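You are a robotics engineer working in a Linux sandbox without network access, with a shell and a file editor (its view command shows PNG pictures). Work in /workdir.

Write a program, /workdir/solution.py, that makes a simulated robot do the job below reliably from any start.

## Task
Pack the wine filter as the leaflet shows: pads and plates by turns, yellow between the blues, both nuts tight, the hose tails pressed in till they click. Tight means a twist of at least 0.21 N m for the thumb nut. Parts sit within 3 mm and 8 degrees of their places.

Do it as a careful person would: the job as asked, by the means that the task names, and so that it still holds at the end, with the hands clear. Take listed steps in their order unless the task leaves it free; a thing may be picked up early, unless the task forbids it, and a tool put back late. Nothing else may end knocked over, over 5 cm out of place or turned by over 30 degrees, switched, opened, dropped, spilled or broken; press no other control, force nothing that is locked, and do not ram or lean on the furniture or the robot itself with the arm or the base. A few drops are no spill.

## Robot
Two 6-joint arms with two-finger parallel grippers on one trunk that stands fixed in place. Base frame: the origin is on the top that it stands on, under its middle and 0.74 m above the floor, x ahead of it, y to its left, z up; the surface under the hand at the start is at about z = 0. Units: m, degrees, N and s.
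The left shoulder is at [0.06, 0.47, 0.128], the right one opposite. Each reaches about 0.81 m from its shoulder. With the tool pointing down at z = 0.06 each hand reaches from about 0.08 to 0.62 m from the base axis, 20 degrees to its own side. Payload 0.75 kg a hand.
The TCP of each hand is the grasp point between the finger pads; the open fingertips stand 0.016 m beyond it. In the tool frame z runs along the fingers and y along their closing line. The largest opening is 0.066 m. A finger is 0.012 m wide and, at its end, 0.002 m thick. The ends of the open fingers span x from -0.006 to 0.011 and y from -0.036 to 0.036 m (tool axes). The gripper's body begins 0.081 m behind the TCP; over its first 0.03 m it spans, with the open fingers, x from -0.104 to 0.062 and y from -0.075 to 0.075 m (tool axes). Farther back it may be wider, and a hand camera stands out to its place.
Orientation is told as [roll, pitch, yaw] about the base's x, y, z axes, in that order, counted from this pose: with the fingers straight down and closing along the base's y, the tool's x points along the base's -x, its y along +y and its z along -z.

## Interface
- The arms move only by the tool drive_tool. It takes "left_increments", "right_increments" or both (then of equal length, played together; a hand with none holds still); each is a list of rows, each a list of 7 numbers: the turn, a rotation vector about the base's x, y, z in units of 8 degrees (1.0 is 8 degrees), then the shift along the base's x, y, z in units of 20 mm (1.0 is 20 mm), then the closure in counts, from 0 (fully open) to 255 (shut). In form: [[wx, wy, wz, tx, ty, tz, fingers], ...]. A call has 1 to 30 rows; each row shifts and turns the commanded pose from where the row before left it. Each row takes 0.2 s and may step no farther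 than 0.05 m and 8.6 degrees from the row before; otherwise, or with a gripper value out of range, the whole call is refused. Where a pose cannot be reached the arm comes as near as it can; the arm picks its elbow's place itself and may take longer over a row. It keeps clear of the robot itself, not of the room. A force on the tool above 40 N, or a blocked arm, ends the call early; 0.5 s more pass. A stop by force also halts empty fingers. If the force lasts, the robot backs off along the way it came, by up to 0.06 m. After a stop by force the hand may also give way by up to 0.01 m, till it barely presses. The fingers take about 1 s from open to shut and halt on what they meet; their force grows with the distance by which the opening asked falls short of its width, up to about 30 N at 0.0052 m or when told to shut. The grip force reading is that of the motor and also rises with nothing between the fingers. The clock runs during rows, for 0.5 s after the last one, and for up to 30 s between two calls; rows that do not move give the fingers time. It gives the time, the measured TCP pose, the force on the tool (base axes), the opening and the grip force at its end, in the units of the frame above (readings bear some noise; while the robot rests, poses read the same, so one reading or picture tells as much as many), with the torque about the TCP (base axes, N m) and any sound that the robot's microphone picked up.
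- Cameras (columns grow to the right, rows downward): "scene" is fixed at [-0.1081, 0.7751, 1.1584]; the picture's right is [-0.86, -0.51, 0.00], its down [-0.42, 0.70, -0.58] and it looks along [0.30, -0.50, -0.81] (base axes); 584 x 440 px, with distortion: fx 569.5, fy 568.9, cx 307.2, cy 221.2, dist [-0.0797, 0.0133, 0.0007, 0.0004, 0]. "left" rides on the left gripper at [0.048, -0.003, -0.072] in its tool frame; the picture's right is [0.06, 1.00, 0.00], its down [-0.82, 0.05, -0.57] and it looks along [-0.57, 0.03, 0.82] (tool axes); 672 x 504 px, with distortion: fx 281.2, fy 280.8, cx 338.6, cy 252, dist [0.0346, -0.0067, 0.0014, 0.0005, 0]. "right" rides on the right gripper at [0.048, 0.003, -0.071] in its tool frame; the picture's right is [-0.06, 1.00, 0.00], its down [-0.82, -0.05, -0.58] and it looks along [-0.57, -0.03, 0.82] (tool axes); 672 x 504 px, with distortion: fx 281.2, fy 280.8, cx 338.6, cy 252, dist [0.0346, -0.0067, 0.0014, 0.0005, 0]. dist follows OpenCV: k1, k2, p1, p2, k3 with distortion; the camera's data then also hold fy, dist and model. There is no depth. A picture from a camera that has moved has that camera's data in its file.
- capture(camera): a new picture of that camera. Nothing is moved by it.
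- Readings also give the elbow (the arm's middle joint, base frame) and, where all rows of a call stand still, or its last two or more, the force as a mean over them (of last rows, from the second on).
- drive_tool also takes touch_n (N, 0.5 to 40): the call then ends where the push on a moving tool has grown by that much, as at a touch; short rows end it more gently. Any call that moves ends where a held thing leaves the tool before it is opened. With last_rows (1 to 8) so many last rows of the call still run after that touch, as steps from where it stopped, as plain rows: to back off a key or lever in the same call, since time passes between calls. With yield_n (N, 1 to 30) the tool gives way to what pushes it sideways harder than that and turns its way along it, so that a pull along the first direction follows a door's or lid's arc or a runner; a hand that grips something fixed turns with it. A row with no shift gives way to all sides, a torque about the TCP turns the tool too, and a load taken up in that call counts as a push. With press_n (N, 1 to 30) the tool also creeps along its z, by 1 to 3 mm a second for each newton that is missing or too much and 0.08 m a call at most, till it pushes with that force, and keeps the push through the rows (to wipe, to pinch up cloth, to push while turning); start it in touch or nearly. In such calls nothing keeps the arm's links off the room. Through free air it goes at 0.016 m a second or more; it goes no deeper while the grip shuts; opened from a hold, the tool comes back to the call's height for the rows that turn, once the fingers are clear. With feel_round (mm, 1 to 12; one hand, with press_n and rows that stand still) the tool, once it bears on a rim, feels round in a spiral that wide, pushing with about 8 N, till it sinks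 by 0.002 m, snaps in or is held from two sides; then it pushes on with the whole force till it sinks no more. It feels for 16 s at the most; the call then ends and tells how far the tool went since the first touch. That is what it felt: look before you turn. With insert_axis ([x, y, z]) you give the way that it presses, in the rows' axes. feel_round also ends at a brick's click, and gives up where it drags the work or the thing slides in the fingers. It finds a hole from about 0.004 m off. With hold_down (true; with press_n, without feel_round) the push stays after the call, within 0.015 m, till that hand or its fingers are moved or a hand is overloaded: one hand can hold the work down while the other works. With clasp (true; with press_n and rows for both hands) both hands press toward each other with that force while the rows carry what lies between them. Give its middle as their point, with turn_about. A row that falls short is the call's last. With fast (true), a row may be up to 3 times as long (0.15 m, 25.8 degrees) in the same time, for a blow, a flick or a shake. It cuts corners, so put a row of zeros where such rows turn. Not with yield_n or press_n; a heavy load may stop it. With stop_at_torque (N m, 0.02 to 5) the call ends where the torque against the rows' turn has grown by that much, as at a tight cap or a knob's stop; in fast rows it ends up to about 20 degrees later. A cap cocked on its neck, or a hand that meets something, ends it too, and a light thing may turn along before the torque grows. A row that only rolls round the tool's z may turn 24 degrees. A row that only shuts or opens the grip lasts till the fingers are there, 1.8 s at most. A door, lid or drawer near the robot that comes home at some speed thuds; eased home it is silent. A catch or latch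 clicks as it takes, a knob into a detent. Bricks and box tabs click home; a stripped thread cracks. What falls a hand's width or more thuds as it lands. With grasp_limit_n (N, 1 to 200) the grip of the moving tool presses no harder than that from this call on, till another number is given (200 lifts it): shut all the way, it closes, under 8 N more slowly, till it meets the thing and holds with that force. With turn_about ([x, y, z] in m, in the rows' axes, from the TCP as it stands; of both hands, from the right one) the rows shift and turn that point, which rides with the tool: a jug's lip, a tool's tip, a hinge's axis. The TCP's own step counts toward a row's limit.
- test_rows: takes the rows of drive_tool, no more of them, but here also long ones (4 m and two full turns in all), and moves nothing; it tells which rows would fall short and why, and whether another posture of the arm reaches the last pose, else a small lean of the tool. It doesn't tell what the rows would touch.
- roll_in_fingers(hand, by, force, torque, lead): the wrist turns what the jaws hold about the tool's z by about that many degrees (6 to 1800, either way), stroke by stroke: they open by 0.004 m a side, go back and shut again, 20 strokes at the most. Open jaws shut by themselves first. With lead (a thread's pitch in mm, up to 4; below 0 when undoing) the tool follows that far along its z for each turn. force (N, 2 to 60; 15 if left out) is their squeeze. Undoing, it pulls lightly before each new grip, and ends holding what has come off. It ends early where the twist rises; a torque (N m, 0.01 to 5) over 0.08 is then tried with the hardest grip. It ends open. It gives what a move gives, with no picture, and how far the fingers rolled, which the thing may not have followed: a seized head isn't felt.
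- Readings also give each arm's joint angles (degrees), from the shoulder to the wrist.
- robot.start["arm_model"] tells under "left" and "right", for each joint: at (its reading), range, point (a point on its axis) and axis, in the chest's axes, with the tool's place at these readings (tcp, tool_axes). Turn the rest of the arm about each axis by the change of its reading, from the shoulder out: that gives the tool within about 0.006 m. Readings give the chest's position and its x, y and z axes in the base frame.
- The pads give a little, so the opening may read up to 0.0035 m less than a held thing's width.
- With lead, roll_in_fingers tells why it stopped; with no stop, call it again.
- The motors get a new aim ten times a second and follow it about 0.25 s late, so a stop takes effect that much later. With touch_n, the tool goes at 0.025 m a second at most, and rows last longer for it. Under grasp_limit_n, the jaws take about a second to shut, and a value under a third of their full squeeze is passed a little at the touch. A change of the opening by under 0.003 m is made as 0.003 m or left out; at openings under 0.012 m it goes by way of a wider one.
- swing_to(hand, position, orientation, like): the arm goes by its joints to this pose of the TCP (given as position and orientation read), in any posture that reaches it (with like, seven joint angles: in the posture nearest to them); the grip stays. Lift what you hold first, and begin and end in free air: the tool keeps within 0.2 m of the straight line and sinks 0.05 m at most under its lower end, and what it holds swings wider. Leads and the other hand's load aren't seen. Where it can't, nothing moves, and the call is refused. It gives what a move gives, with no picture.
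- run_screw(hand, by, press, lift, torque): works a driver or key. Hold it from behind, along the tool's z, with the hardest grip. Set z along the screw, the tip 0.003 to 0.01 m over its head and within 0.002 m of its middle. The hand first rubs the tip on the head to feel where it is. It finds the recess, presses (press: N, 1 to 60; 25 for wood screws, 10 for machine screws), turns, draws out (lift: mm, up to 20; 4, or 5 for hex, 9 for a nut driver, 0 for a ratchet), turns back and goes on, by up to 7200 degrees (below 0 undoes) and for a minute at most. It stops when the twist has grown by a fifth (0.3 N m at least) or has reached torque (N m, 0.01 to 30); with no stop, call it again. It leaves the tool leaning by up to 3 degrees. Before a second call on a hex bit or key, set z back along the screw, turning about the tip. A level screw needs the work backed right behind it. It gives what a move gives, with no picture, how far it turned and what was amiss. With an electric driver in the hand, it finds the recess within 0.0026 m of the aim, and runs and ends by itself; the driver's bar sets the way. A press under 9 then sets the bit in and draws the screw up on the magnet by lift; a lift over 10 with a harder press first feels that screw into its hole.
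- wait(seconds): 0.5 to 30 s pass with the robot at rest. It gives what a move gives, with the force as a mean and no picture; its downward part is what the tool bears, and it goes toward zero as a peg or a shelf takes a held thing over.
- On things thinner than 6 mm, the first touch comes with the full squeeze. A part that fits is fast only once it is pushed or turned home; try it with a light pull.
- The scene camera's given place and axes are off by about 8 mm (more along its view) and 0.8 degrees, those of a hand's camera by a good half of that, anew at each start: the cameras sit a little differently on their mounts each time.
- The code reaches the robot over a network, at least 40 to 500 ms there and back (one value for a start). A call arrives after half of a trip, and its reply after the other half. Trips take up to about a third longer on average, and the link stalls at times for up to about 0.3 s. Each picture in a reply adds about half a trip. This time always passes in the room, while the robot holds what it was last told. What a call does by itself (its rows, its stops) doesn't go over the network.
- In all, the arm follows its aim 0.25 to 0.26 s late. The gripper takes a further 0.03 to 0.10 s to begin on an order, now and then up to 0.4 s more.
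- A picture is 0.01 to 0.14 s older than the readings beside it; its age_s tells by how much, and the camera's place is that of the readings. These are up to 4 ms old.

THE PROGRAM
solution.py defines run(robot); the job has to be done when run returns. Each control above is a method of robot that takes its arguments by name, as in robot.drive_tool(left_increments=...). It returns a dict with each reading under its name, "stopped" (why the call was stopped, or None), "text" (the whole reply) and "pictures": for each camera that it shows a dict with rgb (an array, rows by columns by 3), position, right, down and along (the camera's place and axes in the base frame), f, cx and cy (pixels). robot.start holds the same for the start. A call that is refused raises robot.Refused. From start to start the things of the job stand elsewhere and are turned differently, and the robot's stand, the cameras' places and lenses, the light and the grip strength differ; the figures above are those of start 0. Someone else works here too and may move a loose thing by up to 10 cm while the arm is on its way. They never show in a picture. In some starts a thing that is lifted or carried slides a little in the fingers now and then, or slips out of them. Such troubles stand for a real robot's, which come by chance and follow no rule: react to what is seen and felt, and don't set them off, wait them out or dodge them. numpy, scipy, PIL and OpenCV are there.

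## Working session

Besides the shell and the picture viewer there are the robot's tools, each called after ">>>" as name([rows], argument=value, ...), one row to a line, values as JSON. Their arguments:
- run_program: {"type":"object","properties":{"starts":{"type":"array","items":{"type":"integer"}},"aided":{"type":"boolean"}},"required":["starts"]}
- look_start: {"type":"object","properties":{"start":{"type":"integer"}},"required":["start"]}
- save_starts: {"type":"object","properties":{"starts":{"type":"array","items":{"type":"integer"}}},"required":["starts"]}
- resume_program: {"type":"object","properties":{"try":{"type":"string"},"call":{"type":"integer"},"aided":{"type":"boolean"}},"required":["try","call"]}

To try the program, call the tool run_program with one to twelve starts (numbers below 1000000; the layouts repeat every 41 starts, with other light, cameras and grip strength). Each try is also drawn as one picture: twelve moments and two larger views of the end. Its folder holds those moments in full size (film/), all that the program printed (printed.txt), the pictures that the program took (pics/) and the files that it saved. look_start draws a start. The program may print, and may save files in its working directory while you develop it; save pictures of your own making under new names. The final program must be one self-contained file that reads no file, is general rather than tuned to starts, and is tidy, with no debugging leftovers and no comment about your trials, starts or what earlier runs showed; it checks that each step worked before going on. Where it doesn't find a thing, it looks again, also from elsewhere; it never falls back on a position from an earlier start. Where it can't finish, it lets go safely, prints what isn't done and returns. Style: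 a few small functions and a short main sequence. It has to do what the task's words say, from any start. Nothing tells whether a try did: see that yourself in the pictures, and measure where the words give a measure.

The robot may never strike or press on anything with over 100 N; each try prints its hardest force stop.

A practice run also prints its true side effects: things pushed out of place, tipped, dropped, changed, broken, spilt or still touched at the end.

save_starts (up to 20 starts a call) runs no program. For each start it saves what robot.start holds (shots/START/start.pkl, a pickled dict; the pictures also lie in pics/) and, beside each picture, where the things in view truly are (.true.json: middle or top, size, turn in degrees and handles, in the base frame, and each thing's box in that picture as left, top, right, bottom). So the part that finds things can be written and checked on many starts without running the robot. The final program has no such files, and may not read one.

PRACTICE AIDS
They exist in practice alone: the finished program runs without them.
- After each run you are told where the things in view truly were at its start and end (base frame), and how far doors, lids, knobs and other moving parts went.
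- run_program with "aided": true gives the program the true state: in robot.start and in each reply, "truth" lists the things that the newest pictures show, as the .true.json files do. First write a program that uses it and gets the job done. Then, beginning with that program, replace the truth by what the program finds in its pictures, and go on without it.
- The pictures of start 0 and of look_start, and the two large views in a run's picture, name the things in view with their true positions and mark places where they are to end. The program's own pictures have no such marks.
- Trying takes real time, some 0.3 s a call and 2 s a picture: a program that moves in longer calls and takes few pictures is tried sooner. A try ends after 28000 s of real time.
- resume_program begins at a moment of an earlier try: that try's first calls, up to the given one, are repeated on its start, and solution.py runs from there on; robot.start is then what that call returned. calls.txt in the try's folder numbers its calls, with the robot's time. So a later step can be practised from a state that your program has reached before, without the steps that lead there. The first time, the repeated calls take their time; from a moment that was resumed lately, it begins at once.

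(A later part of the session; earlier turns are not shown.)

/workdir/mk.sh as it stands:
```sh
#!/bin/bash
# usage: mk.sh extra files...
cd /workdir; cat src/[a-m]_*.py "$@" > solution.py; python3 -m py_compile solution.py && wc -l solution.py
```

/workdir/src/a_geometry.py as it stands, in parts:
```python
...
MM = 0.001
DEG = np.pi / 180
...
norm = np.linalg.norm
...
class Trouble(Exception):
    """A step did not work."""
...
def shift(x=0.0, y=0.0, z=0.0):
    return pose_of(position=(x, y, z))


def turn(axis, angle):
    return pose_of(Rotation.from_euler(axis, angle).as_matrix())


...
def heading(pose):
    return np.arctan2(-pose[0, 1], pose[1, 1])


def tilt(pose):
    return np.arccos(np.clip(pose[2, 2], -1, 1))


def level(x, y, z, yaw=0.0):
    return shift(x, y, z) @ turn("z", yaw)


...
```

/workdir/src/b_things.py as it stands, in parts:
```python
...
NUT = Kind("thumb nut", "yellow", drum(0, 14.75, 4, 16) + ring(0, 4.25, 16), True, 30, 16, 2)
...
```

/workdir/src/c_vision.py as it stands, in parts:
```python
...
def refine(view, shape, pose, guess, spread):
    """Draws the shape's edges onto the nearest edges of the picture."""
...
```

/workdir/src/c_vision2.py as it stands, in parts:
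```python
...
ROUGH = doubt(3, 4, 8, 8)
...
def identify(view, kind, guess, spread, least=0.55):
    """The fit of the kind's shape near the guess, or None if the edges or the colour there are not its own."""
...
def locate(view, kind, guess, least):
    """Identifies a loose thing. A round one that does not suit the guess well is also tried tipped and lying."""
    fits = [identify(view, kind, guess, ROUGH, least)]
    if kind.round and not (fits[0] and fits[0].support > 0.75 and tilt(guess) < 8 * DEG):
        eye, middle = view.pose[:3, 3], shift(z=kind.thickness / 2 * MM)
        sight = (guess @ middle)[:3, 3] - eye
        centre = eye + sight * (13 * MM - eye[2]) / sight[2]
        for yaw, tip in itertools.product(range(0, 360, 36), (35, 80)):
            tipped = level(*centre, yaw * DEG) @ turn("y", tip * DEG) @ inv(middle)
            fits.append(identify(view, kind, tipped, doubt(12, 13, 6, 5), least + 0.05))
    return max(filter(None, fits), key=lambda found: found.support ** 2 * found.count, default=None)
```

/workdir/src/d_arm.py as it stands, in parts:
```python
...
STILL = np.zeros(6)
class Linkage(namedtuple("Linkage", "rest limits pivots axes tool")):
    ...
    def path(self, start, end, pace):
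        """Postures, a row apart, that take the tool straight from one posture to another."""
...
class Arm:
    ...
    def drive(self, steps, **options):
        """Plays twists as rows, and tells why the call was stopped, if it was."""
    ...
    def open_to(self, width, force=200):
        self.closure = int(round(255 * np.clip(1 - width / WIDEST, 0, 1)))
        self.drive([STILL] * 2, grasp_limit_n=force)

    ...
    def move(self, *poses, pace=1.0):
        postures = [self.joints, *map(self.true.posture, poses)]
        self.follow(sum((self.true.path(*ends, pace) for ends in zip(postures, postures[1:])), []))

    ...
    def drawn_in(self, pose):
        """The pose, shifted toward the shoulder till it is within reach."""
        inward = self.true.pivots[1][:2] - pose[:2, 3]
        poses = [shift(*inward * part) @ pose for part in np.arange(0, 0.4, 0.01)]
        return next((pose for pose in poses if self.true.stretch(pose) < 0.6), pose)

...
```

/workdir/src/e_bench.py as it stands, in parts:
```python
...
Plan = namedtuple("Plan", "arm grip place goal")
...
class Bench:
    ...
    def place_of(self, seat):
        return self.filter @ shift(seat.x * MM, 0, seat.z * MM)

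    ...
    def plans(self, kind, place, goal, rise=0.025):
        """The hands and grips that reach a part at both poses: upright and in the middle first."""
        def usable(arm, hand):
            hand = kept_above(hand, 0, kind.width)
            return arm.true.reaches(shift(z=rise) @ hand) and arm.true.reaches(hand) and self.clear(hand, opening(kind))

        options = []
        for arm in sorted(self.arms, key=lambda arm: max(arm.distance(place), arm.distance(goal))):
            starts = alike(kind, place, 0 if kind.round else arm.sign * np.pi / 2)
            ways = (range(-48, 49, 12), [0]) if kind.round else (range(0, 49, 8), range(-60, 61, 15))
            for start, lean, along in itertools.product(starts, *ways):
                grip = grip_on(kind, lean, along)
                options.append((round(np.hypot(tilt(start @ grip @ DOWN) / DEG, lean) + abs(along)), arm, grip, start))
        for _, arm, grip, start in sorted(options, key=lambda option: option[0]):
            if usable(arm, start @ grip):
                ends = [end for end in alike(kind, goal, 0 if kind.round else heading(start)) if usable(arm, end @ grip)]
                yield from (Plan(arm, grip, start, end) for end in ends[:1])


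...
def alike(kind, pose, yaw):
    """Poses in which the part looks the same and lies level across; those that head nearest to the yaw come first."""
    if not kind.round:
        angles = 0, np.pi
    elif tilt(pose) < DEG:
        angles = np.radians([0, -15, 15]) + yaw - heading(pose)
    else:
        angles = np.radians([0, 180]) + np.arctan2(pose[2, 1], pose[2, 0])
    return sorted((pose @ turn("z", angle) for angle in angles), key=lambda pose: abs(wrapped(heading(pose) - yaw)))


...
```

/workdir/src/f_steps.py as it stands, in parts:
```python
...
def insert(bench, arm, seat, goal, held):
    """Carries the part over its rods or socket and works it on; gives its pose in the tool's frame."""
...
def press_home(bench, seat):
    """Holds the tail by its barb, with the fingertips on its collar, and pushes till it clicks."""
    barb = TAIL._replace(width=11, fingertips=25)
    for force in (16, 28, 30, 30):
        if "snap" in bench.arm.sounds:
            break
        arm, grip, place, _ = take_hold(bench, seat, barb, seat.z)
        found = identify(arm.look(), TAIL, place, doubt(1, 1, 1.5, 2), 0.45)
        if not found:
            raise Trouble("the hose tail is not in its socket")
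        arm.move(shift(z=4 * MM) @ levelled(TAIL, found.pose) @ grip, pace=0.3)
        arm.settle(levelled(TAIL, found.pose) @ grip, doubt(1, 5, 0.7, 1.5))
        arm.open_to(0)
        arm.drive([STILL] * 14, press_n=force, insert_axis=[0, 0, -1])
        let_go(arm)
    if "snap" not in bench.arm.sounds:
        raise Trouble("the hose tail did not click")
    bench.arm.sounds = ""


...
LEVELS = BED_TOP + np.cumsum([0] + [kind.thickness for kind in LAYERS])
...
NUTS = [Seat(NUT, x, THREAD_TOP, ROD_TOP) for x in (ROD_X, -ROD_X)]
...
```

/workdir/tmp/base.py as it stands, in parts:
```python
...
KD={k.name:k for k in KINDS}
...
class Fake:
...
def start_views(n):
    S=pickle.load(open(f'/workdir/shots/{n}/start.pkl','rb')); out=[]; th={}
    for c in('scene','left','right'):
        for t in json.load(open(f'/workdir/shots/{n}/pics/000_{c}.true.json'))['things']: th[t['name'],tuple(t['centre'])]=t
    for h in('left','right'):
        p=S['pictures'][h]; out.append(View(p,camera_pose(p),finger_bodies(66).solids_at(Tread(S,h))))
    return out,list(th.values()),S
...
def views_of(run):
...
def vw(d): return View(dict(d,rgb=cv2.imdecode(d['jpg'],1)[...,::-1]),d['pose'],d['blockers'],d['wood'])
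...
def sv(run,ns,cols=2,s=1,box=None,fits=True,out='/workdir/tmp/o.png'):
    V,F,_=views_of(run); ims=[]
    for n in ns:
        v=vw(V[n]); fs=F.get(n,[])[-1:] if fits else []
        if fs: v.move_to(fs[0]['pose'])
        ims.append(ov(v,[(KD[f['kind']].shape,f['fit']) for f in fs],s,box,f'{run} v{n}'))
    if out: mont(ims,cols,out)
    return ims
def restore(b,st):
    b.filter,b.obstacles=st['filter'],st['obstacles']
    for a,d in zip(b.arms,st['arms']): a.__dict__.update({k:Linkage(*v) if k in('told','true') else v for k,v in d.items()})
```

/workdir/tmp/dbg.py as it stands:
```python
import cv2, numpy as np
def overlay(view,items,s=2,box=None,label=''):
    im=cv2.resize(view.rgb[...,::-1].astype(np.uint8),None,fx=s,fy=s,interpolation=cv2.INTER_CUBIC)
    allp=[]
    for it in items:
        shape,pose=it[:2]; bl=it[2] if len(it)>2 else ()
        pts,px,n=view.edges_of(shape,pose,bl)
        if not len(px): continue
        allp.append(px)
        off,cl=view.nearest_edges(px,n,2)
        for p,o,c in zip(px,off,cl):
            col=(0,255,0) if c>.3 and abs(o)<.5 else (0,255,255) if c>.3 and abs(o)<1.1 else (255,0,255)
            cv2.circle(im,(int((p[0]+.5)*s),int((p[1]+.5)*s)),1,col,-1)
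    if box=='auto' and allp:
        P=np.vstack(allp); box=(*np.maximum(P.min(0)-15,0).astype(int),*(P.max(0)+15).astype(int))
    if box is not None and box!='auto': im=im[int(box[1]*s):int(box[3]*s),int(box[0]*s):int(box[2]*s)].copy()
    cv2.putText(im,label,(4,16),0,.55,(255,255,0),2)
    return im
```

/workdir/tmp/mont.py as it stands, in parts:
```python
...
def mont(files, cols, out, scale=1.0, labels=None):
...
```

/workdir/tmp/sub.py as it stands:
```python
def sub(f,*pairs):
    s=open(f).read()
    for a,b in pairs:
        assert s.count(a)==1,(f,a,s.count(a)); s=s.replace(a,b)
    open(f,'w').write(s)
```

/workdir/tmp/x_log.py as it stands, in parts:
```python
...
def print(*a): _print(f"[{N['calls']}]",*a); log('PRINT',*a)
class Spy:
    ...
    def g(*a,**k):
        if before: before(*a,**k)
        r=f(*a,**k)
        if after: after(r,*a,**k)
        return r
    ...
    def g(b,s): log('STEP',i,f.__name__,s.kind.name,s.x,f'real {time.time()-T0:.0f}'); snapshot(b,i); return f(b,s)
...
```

```bash
cd /workdir && for r in 33 19; do echo == $r; grep -B7 -A3 "REPLY.*force" runs/028_start$r/log.txt | cut -c1-200 | head -46; done; grep -c "" runs/028_start41038/log.txt; grep -E "STEP" runs/028_start41038/log.txt | cut -c1-60; export OMP_NUM_THREADS=1; python3 - <<'E'
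exec(open('tmp/base.py').read())
a=sv('028_start14',[70,80],out=None); b=sv('028_start4129',[63,65],out=None); mont(a+b,2,'tmp/o.png')
E
```

```text
== 33
 573   1055   v120 in_hand tail (2.2 0.2 29.6 h0 t179.8) d [0.2 -0.1 -0.0 | 0.0 -0.1 -0.1] s0.75 n49
 576   1058   v121 sighted tail (337.2 -5.6 85.4 h95 t0.1) d [-0.0 -0.1 0.0 | -0.5 0.5 1.9] s0.79 n73
 576   1058 STEP 19 press_home hose tail -24 real 1079
 578   1060   plan right lean 0 x 2 (337.8 -6.1 83.5 h0 t0.0) (337.8 -6.1 83.5 h0 t0.0)
 579   1060   v122 press_home tail (337.5 -5.6 84.9 h0 t0.1) d [0.0 0.0 0.0 | -0.3 0.5 1.4] s0.69 n65
 583   1066   shut 8.8 [-1.5 -2.5 -0.4]
 584   1069   REPLY None heard snap
 585   1070   REPLY stopped in row 1 (right hand): the force on the tool passed its limit at 40 N (the readings are from after the stop); the commanded pose is now the measured one heard None
 586   1071 PRINT The filter is packed.
== 19
 233    434   v61 pick plate (404.5 -193.2 16.3 h-113 t0.3) d [0.2 0.2 0.1 | 0.2 1.4 0.5] s0.88 n318
 235    435   v62 pick plate (404.7 -192.8 16.7 h-113 t0.3) d [0.3 0.2 0.1 | 0.2 0.4 0.4] s0.88 n317
 238    440   shut 55.6 [-3.6 -3.4  3.8]
 238    440   picked [0.1 0.2 -0.2 | 0.1 0.2 0.1]
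 241    446   v63 in_hand plate (3.8 0.1 11.0 h-0 t140.8) d [-0.3 0.5 -0.1 | 0.6 -0.1 0.6] s0.71 n184
 241    446   v63 in_hand plate (3.8 0.1 11.0 h-0 t140.8) d [-0.3 0.6 -0.1 | 0.6 -0.1 0.6] s0.71 n185
 250    456   UNSETTLED [0.1 -0.1 0.1 | 0.0 1.0 -1.8] [20.9 31.1 -2.8]
 251    458   REPLY stopped in row 8 (right hand): the force on the tool passed its limit at 40 N (the readings are from after the stop); the commanded pose is now the measured one heard None
 252    458   v64 in_hand plate (3.9 0.1 10.9 h-0 t141.6) d [-0.0 0.8 0.0 | 0.1 0.0 -0.1] s0.74 n194
 252    458   v64 in_hand plate (3.9 0.1 10.9 h-0 t141.6) d [-0.0 0.8 0.0 | 0.1 0.0 -0.1] s0.73 n192
 256    463   v65 sighted plate (382.9 156.5 70.6 h84 t0.1) d [0.1 -0.0 -0.1 | -1.1 -0.2 0.6] s0.76 n267
303
  30     76 STEP 0 put_on filter pad 0 real 58
  60    142 STEP 1 put_on blue filter plate 0 real 117
  89    204 STEP 2 put_on filter pad 0 real 166
 117    263 STEP 3 put_on yellow filter plate 0 real 217
 140    312 STEP 4 put_on filter pad 0 real 252
 165    368 STEP 5 put_on blue filter plate 0 real 300
 191    431 STEP 6 put_on filter pad 0 real 346
 223    509 STEP 7 put_on pressure plate 0 real 419
 248    568 STEP 8 put_on thick washer 72 real 471
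 267    609 STEP 9 put_on thick washer -72 real 512
 297    668 STEP 10 put_on thumb nut 72 real 570
 320    713 STEP 11 run_down thumb nut 72 real 608
 392    885 STEP 12 put_on thumb nut -72 real 782
 418    934 STEP 13 run_down thumb nut -72 real 827
 482   1093 STEP 14 tighten thumb nut -72 real 1004
 499   1119 STEP 15 tighten thumb nut 72 real 1049
 521   1158 STEP 16 put_on hose tail 24 real 1113
 541   1195 STEP 17 press_home hose tail 24 real 1160
 550   1212 STEP 18 put_on hose tail -24 real 1187
 572   1253 STEP 19 press_home hose tail -24 real 1234
```

View /workdir/tmp/o.png

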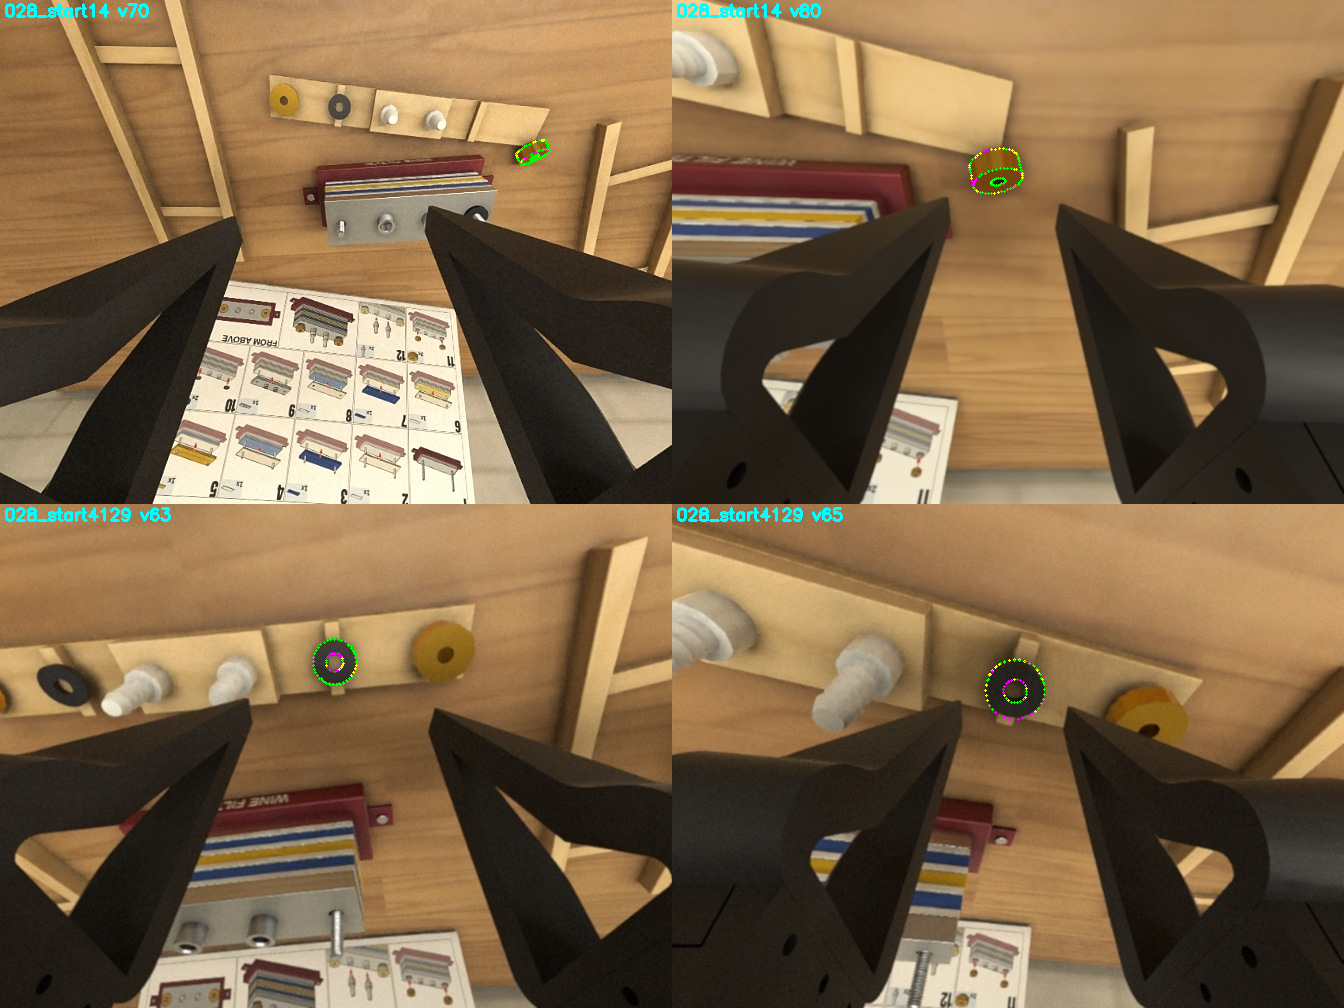

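```bash
cd /workdir && cat > solution.py <<'E'
def run(robot):
    def p(r): print(r["right_position"],r["right_orientation"],r["right_wrist_force"],r["right_grip_width"],r["stopped"],r.get("heard"))
    p(robot.start)
    r=robot.drive_tool(right_increments=[[0,0,0,0,0,0,255]]*15,press_n=16,insert_axis=[0,0,-1]); p(r); print(r["text"][:600])
    r=robot.wait(seconds=0.5); p(r)
    r=robot.drive_tool(right_increments=[[0,0,0,0,0,0,159]]*3,grasp_limit_n=200); p(r)
    robot.capture(camera="right")
E
```

```text
(no output)
```

>>> resume_program(try="028_start33", call=583)

```text
start 33: the program ran to its end; ended at 1072 s after 4 calls; force stops 0; side effects: wf tail1 is still touched; picture: runs/029_start33/film.png
truly, at the start (base frame, m): filter pad middle [0.124, 0.281, 0.018], turned -81.0 degrees; blue filter plate middle [0.175, -0.267, 0.02], turned -101.0 degrees; filter pad middle [0.21, 0.295, 0.018], turned -81.0 degrees; yellow filter plate middle [0.346, -0.3, 0.02], turned -101.0 degrees; filter pad middle [0.296, 0.309, 0.018], turned -81.0 degrees; blue filter plate middle [0.261, -0.284, 0.02], turned -101.0 degrees; filter pad middle [0.382, 0.323, 0.018], turned -81.0 degrees; pressure plate middle [0.431, -0.317, 0.028], turned -101.0 degrees; thick washer middle [0.229, 0.096, 0.018], turned -94.0 degrees; thick washer middle [0.218, -0.055, 0.018], turned -94.0 degrees; thumb nut middle [0.233, 0.154, 0.016], turned -94.0 degrees; hose tail middle [0.225, 0.044, 0.033], turned -94.0 degrees; thumb nut middle [0.214, -0.113, 0.016], turned -94.0 degrees; hose tail middle [0.222, -0.004, 0.033], turned -94.0 degrees; pad rest middle [0.253, 0.302, 0.008], turned -81.0 degrees; fittings block middle [0.224, 0.02, 0.01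], turned -94.0 degrees
truly, at the end (base frame, m): filter pad middle [0.336, 0.026, 0.032], turned -84.0 degrees; blue filter plate middle [0.335, 0.025, 0.038], turned -83.0 degrees; filter pad middle [0.336, 0.024, 0.044], turned -84.0 degrees; yellow filter plate middle [0.336, 0.024, 0.05], turned -84.0 degrees; filter pad middle [0.336, 0.024, 0.056], turned -84.0 degrees; blue filter plate middle [0.336, 0.026, 0.062], turned -84.0 degrees; filter pad middle [0.336, 0.024, 0.068], turned -84.0 degrees; pressure plate middle [0.335, 0.025, 0.082], turned -84.0 degrees; thick washer middle [0.343, -0.047, 0.084], turned -107.0 degrees; thick washer middle [0.327, 0.097, 0.084], turned -107.0 degrees; thumb nut middle [0.328, 0.096, 0.094], turned -80.0 degrees; hose tail middle [0.332, 0.049, 0.107], turned -98.0 degrees; thumb nut middle [0.343, -0.047, 0.094], turned -70.0 degrees; hose tail middle [0.338, 0.001, 0.107], turned -105.0 degrees; fittings block middle [0.223, 0.02, 0.01], turned -94.0 degrees; pad rest middle [0.253, 0.302, 0.008], turned -81.0 degrees
[0.3395, 0.0014, 0.1303] [2.6, 2.6, 0.8] [-1.5, -3.1, -0.9] 0.0088 None None
[0.3394, 0.0008, 0.1283] [4.8, 1.1, 0.8] [-1.1, -3.8, 20.4] 0.0088 None snap
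time_s: 1069.1
left_position: [0.2633, 0.3884, 0.1964]
left_orientation: [1.7, 2.5, -1.8]
left_wrist_force: [2.2, -2.3, 0.0]
left_mean force: [2.67, -1.55, 0.76]
left_moment: [-0.09, -0.16, 0.02]
left_grip_width: 0.025
left_grip_force: 0.1
left_joint angles: [22.5, -24.3, 0.0, 120.1, -0.7, 87.2, 20.6]
left_elbow: [-0.004, 0.4958, 0.4261]
right_position: [0.3394, 0.0008, 0.1283]
right_orientation: [4.8, 1.1, 0.8]
right_wrist_force: [-1.1, -3.8, 20.4]
right_mean force: [0.92, 0.36, 14.21]
right_moment: [-0.63, 0.23, 0.03]
right_grip_width: 0.0088
right_grip_force: 30.9
right_joint angles: [58.0,
[0.3394, 0.0008, 0.1283] [4.8, 1.1, 0.8] [-0.6, -4.0, 20.8] 0.0088 None None
[0.3396, 0.006, 0.1249] [5.7, 0.6, 0.8] [-1.1, -0.1, 11.9] 0.0241 None None
```

```bash
cd /workdir && cat > solution.py <<'E'
def run(robot):
    def p(r): print(r["right_position"],r["right_orientation"],r["right_wrist_force"],r["right_grip_width"],r["stopped"],r.get("heard"))
    p(robot.start)
    for f in (16,28):
        r=robot.drive_tool(right_increments=[[0,0,0,0,0,0,255]]*15,press_n=f,insert_axis=[0,0,-1]); p(r)
        r=robot.drive_tool(right_increments=[[0,0,0,0,0,0,255]]*5,press_n=1,insert_axis=[0,0,-1]); p(r)
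        r=robot.drive_tool(right_increments=[[0,0,0,0,0,0,255]]*5,press_n=1,insert_axis=[0,0,-1]); p(r)
    r=robot.drive_tool(right_increments=[[0,0,0,0,0,0,159]]*3,grasp_limit_n=200); p(r)
E
```

```text
(no output)
```

>>> resume_program(try="028_start33", call=583)

```text
start 33: the program ran to its end; ended at 1080 s after 7 calls; force stops 0; side effects: wf tail1 is still touched; picture: runs/030_start33/film.png
truly, at the start (base frame, m): filter pad middle [0.124, 0.281, 0.018], turned -81.0 degrees; blue filter plate middle [0.175, -0.267, 0.02], turned -101.0 degrees; filter pad middle [0.21, 0.295, 0.018], turned -81.0 degrees; yellow filter plate middle [0.346, -0.3, 0.02], turned -101.0 degrees; filter pad middle [0.296, 0.309, 0.018], turned -81.0 degrees; blue filter plate middle [0.261, -0.284, 0.02], turned -101.0 degrees; filter pad middle [0.382, 0.323, 0.018], turned -81.0 degrees; pressure plate middle [0.431, -0.317, 0.028], turned -101.0 degrees; thick washer middle [0.229, 0.096, 0.018], turned -94.0 degrees; thick washer middle [0.218, -0.055, 0.018], turned -94.0 degrees; thumb nut middle [0.233, 0.154, 0.016], turned -94.0 degrees; hose tail middle [0.225, 0.044, 0.033], turned -94.0 degrees; thumb nut middle [0.214, -0.113, 0.016], turned -94.0 degrees; hose tail middle [0.222, -0.004, 0.033], turned -94.0 degrees; pad rest middle [0.253, 0.302, 0.008], turned -81.0 degrees; fittings block middle [0.224, 0.02, 0.01], turned -94.0 degrees
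truly, at the end (base frame, m): filter pad middle [0.336, 0.026, 0.032], turned -84.0 degrees; blue filter plate middle [0.335, 0.025, 0.038], turned -83.0 degrees; filter pad middle [0.336, 0.024, 0.044], turned -84.0 degrees; yellow filter plate middle [0.336, 0.024, 0.05], turned -84.0 degrees; filter pad middle [0.336, 0.024, 0.056], turned -84.0 degrees; blue filter plate middle [0.336, 0.026, 0.062], turned -84.0 degrees; filter pad middle [0.336, 0.024, 0.068], turned -84.0 degrees; pressure plate middle [0.335, 0.025, 0.082], turned -84.0 degrees; thick washer middle [0.343, -0.047, 0.084], turned -107.0 degrees; thick washer middle [0.327, 0.097, 0.084], turned -107.0 degrees; thumb nut middle [0.328, 0.096, 0.094], turned -80.0 degrees; hose tail middle [0.332, 0.049, 0.107], turned -98.0 degrees; thumb nut middle [0.343, -0.047, 0.094], turned -70.0 degrees; hose tail middle [0.338, 0.002, 0.107], turned -106.0 degrees; fittings block middle [0.223, 0.02, 0.01], turned -94.0 degrees; pad rest middle [0.253, 0.302, 0.008], turned -81.0 degrees
[0.3395, 0.0014, 0.1303] [2.6, 2.6, 0.8] [-1.5, -3.1, -0.9] 0.0088 None None
[0.3394, 0.0008, 0.1283] [4.8, 1.1, 0.8] [-1.1, -3.8, 20.4] 0.0088 None snap
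[0.3395, 0.0008, 0.1283] [4.2, 1.5, 0.8] [-7.8, -13.0, 3.3] 0.0088 None None
[0.3394, 0.0008, 0.1283] [4.1, 1.4, 0.9] [-8.6, -13.6, -0.3] 0.0088 None None
[0.3405, 0.0005, 0.1246] [5.7, 0.3, 1.0] [-2.7, -5.1, 29.7] 0.009 None None
[0.3406, 0.0006, 0.1246] [4.5, 1.0, 1.1] [-6.9, -11.9, 3.7] 0.0088 None None
[0.3405, 0.0006, 0.1245] [4.5, 1.1, 1.0] [-5.2, -9.7, 5.8] 0.0088 None None
[0.3387, 0.0039, 0.1245] [5.0, 0.8, 1.1] [-2.2, -3.8, 4.3] 0.0244 None None
```

```bash
cd /workdir && export OMP_NUM_THREADS=1; python3 - <<'E'
import sys; sys.path.insert(0,'tmp')
from sub import sub
sub('src/f_steps.py',("""        arm.drive([STILL] * 14, press_n=force, insert_axis=[0, 0, -1])
""","""        for rows, push in ((14, force), (4, 1)):
            arm.drive([STILL] * rows, press_n=push, insert_axis=[0, 0, -1])
"""))
sub('src/e_bench.py',("""arm.sign * np.pi / 2)
            ways = (range(-48, 49, 12), [0])""","""arm.sign * np.pi / 2)[:3]
            ways = (range(-60, 61, 12), [0])"""),
("""                ends = [end for end in alike(kind, goal, 0 if kind.round else heading(start)) if usable(arm, end @ grip)]
                yield from (Plan(arm, grip, start, end) for end in ends[:1])
""","""                ends = alike(kind, goal, 0 if kind.round else heading(start))
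                yield from itertools.islice((Plan(arm, grip, start, end) for end in ends if usable(arm, end @ grip)), 1)
"""),("np.radians([0, -15, 15]) + yaw","np.radians(range(0, 360, 15)) + yaw"))
sub('src/c_vision2.py',("""    return max(filter(None, fits), key=lambda found: found.support ** 2 * found.count, default=None)
""","""    return max(filter(None, fits), default=None,
               key=lambda found: found.support ** 2 * found.count * (1 if tilt(found.pose) < 8 * DEG else 0.6))
"""))
E
cat > tmp/an24.py <<'E'
exec(open('tmp/base.py').read())
# all search fits of round parts: compare best upright and best tipped
rows=[]
for run in sorted(glob.glob('runs/02[58]_*')):
    run=os.path.basename(run); V,F,S=views_of(run)
    for n,fs in F.items():
        for f in fs:
            k=KD[f['kind']]
            if f['who']=='search' and k.round and (tilt(f['fit'])>8*DEG or f['support']<.76):
                v=vw(V[n]); g=f['guess']; up=identify(v,k,level(*g[:3,3]),ROUGH,0.3)
                r=refine(v,k.shape,f['fit'],f['fit'],ROUGH)
                sc=lambda x:x.support**2*x.count if x else 0
                print(run,n,k.name,f'tilt {tilt(r.pose)/DEG:.0f} s{r.support:.2f} up s{up.support if up else 0:.2f} t{tilt(up.pose)/DEG if up else 0:.0f} ratio {sc(up)/sc(r):.2f}')
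E
python3 tmp/an24.py | grep -v 028_start14
```

```text
025_start11 34 thumb nut tilt 48 s0.85 up s0.54 t1 ratio 0.26
025_start11 87 thumb nut tilt 47 s0.75 up s0.52 t2 ratio 0.31
025_start11 111 hose tail tilt 0 s0.76 up s0.76 t0 ratio 1.00
025_start14 85 thumb nut tilt 10 s0.73 up s0.66 t0 ratio 0.74
025_start14 85 hose tail tilt 0 s0.69 up s0.69 t0 ratio 1.00
025_start14 86 thumb nut tilt 8 s0.82 up s0.78 t6 ratio 0.83
025_start17 74 thick washer tilt 0 s0.78 up s0.78 t0 ratio 1.00
025_start19 41 thumb nut tilt 41 s0.79 up s0.54 t1 ratio 0.31
025_start19 90 thumb nut tilt 40 s0.75 up s0.48 t1 ratio 0.25
025_start19 94 thumb nut tilt 36 s0.83 up s0.52 t0 ratio 0.24
025_start19 95 thumb nut tilt 36 s0.78 up s0.53 t2 ratio 0.31
025_start19 99 thumb nut tilt 33 s0.86 up s0.63 t2 ratio 0.39
025_start19 100 thumb nut tilt 31 s0.78 up s0.53 t3 ratio 0.31
025_start19 103 thumb nut tilt 30 s0.79 up s0.59 t1 ratio 0.40
025_start19 104 thumb nut tilt 31 s0.80 up s0.61 t2 ratio 0.42
025_start19 108 thumb nut tilt 31 s0.83 up s0.61 t2 ratio 0.38
025_start19 109 thumb nut tilt 30 s0.82 up s0.57 t3 ratio 0.33
025_start20 14 thick washer tilt 67 s0.64 up s0.00 t0 ratio 0.00
025_start20 14 thick washer tilt 93 s0.67 up s0.36 t0 ratio 0.13
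025_start20 75 thick washer tilt 75 s0.73 up s0.43 t0 ratio 0.28
025_start20 75 thick washer tilt 89 s0.59 up s0.65 t1 ratio 1.25
025_start20 109 hose tail tilt 0 s0.73 up s0.73 t0 ratio 1.00
025_start22 71 thick washer tilt 0 s0.76 up s0.76 t0 ratio 1.00
025_start22 34 thumb nut tilt 45 s0.78 up s0.42 t3 ratio 0.16
025_start25 53 hose tail tilt 0 s0.73 up s0.75 t0 ratio 1.07
025_start26 14 thick washer tilt 93 s0.67 up s0.40 t0 ratio 0.18
025_start26 61 thick washer tilt 1 s0.78 up s0.78 t0 ratio 0.99
025_start26 67 thick washer tilt 91 s0.73 up s0.47 t0 ratio 0.22
025_start26 67 thick washer tilt 57 s0.67 up s0.45 t0 ratio 0.27
025_start28 14 thick washer tilt 92 s0.73 up s0.47 t0 ratio 0.23
025_start28 66 thick washer tilt 88 s0.68 up s0.56 t0 ratio 0.48
025_start28 84 hose tail tilt 1 s0.64 up s0.64 t1 ratio 1.01
025_start7 38 thumb nut tilt 47 s0.81 up s0.55 t1 ratio 0.32
025_start7 72 thumb nut tilt 46 s0.82 up s0.58 t1 ratio 0.35
028_start19 42 thumb nut tilt 40 s0.82 up s0.55 t0 ratio 0.30
028_start19 88 thumb nut tilt 40 s0.76 up s0.55 t2 ratio 0.38
028_start20 21 thick washer tilt 81 s0.78 up s0.40 t0 ratio 0.09
028_start20 68 thick washer tilt 87 s0.76 up s0.42 t0 ratio 0.15
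028_start20532 32 hose tail tilt 66 s0.82 up s0.00 t0 ratio 0.00
028_start28 14 thick washer tilt 37 s0.67 up s0.44 t1 ratio 0.24
028_start28 32 thick washer tilt 89 s0.70 up s0.00 t0 ratio 0.00
028_start28 66 hose tail tilt 0 s0.74 up s0.74 t0 ratio 1.03
028_start33 34 thick washer tilt 69 s0.71 up s0.56 t0 ratio 0.42
028_start33 34 thick washer tilt 61 s0.70 up s0.00 t0 ratio 0.00
028_start33 33 thick washer tilt 102 s0.73 up s0.50 t1 ratio 0.26
028_start33 65 thick washer tilt 20 s0.77 up s0.76 t1 ratio 0.95
028_start33 74 hose tail tilt 1 s0.66 up s0.66 t1 ratio 1.00
028_start33 115 hose tail tilt 0 s0.68 up s0.68 t0 ratio 1.00
028_start34 65 thick washer tilt 22 s0.71 up s0.68 t0 ratio 0.89
028_start34 68 hose tail tilt 1 s0.69 up s0.69 t1 ratio 1.02
028_start34 68 hose tail tilt 1 s0.70 up s0.70 t1 ratio 1.00
028_start41038 69 thick washer tilt 1 s0.78 up s0.77 t0 ratio 1.00
028_start4129 14 thick washer tilt 19 s0.77 up s0.74 t1 ratio 0.86
028_start4129 63 thick washer tilt 23 s0.78 up s0.77 t0 ratio 0.96
028_start4129 73 thick washer tilt 23 s0.76 up s0.79 t0 ratio 1.09
028_start500235 64 thick washer tilt 1 s0.74 up s0.73 t0 ratio 1.00
028_start500235 63 thick washer tilt 1 s0.70 up s0.70 t0 ratio 1.00
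028_start500235 79 thick washer tilt 26 s0.75 up s0.76 t0 ratio 1.03
028_start500235 124 hose tail tilt 0 s0.73 up s0.73 t0 ratio 0.98
028_start777028 69 thick washer tilt 22 s0.73 up s0.72 t0 ratio 0.96
028_start777028 73 hose tail tilt 0 s0.68 up s0.68 t0 ratio 1.00
028_start777028 73 hose tail tilt 0 s0.75 up s0.75 t0 ratio 1.00
028_start902039 34 thumb nut tilt 1 s0.73 up s0.74 t0 ratio 1.02
028_start902039 54 hose tail tilt 43 s0.86 up s0.00 t0 ratio 0.00
028_start902039 54 hose tail tilt 102 s0.77 up s0.44 t2 ratio 0.42
028_start902039 114 hose tail tilt 0 s0.75 up s0.75 t0 ratio 1.00
```

```bash
cd /workdir && export OMP_NUM_THREADS=1; cat > tmp/an25.py <<'E'
exec(open('tmp/base.py').read())
for run in sorted(glob.glob('runs/02[58]_*'))[int(sys.argv[1])::2]:
    run=os.path.basename(run); n=int(run.split('start')[1])%41
    V,F,S=views_of(run); st=[s for c,s in S if s['step']==10][0]
    _,th,S0=start_views(n); b=Bench(Fake(S0)); restore(b,st)
    w=[t for t in th if 'washer' in t['name']]
    if len(w)<2: continue
    a,c=(np.array(t['centre'][:2]) for t in w[:2]); u=(a-c)/norm(a-c); m=(a+c)/2; v=np.array([u[1],-u[0]])
    o=[]; t0=time.time()
    for e,seat in((1,NUTS[0]),(-1,NUTS[1])):
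        e*=np.sign(u[1])
        goal=shift(z=(seat.mouth-9-seat.z)*MM)@b.place_of(seat)
        for d in (v,-v,e*u):
            p=m+e*u*0.134+d*0.025
            pose=level(*p,0.005,np.arctan2(d[1],d[0]))@turn('y',45*DEG)
            pl=next(b.plans(NUT,pose,goal),None)
            o.append('   NONE    ' if not pl else f"{pl.arm.side[0]}{round(np.arctan2(-pl.grip[0,2],-pl.grip[2,2])/DEG)}/{heading(pl.place)/DEG:.0f}/{heading(pl.goal)/DEG:.0f}")
    print(n,*[f'{x:>12}' for x in o],round(time.time()-t0))
E
python3 tmp/an25.py 0 > tmp/o0.txt & python3 tmp/an25.py 1; wait; cat tmp/o0.txt
```

```text
14    l-60/-9/0     l24/-9/0    l-24/81/0  r48/171/-15     r24/-9/0     r24/81/0 0
17    l-24/24/0     l24/24/0    l36/-66/0    r-60/24/0   r24/24/-15  r24/114/-15 0
20  l36/-167/15     l24/13/0    l24/-77/0 r48/-167/-30   r24/13/-15   r-24/-77/0 0
25    l-60/16/0     l24/16/0    l24/-74/0    r-60/16/0     r24/16/0   r-24/-74/0 0
27   l36/178/-0    l24/-2/-0   l-24/88/-0  r36/178/-15    r24/-2/-0    r24/88/-0 0
7   l48/166/15   l24/-14/-0   l-24/76/-0   l48/166/30   l24/-14/15   r24/76/-45 0
19  l48/-180/15     l36/0/-0   l24/-90/-0  l48/-180/30     l24/0/-0  l-24/-90/-0 0
32  l-60/-15/-0   l24/-15/-0   l-24/75/-0   l48/165/30   l24/-15/30   r24/75/-45 0
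33   l48/176/15     l24/-4/0    l-24/86/0  r36/176/-15     r24/-4/0     r24/86/0 0
38   l48/172/15     l24/-8/0    l-24/82/0  r48/172/-15   r36/-8/-15     r24/82/0 0
35    l-48/13/0    l24/13/15   l24/-77/15    r-60/13/0     r24/13/0   r-24/-77/0 0
39   l-24/36/-0    l36/36/-0   l24/-54/-0 r48/-144/-30   r24/36/-30  r-24/-54/-0 0
11   l36/-179/0      l24/1/0    l24/-89/0   r48/-179/0      r36/1/0   r-24/-89/0 0
16   l48/175/15    l24/-5/-0   l-24/85/-0   r-24/-5/-0   r24/-5/-30   r24/85/-30 0
19  l48/-180/15      l36/0/0    l24/-90/0  l48/-180/30      l24/0/0   l-24/-90/0 0
22 r48/-178/-45    r24/2/-45   l24/-88/45 r48/-178/-15      r24/2/0   r-24/-88/0 0
26   l36/164/30   l24/-16/30   l-24/74/-0   r24/164/-0   r24/-16/-0    r24/74/-0 0
28  l-60/-15/-0   l24/-15/-0   l-24/75/-0  r-36/-15/-0   r24/-15/-0    r24/75/-0 0
14    l-60/-9/0     l24/-9/0    l-24/81/0  r48/171/-15     r24/-9/0     r24/81/0 0
20  l36/-167/15     l24/13/0    l24/-77/0 r48/-167/-30   r24/13/-15   r-24/-77/0 0
28  l-60/-15/-0   l24/-15/15   l-24/75/-0  r-36/-15/-0   r24/-15/-0    r24/75/-0 0
34   l36/177/-0    l24/-3/-0   l-24/87/-0  r36/177/-15   r36/-3/-15    r24/87/-0 0
29  l36/-171/-0     l36/9/-0   l24/-81/-0  r36/-171/-0     r24/9/-0  r-24/-81/-0 0
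37   l48/180/15     l24/-0/0    l-24/90/0    r-60/-0/0     r24/-0/0     r24/90/0 0
```

```bash
cd /workdir && cat > tmp/x_drop.py <<'E'


# ================= development: let each part fall once after lifting it
_insert=insert; DROPPED=set()
def insert(bench, arm, seat, goal, held):
    key=(seat.kind.name,seat.x,seat.z)
    if key not in DROPPED and (seat.kind.round or seat.z in (LEVELS[0],LEVELS[3],LEVELS[6],LEVELS[7])):
        DROPPED.add(key)
        arm.move(arm.drawn_in(shift(z=0.03) @ arm.pose), pace=0.5)
        arm.open_to(arm.width+10); arm.open_to(0)
        raise Trouble('TEST DROP')
    return _insert(bench, arm, seat, goal, held)
E
./mk.sh tmp/x_log.py tmp/x_drop.py
```

```text
1159 solution.py
```

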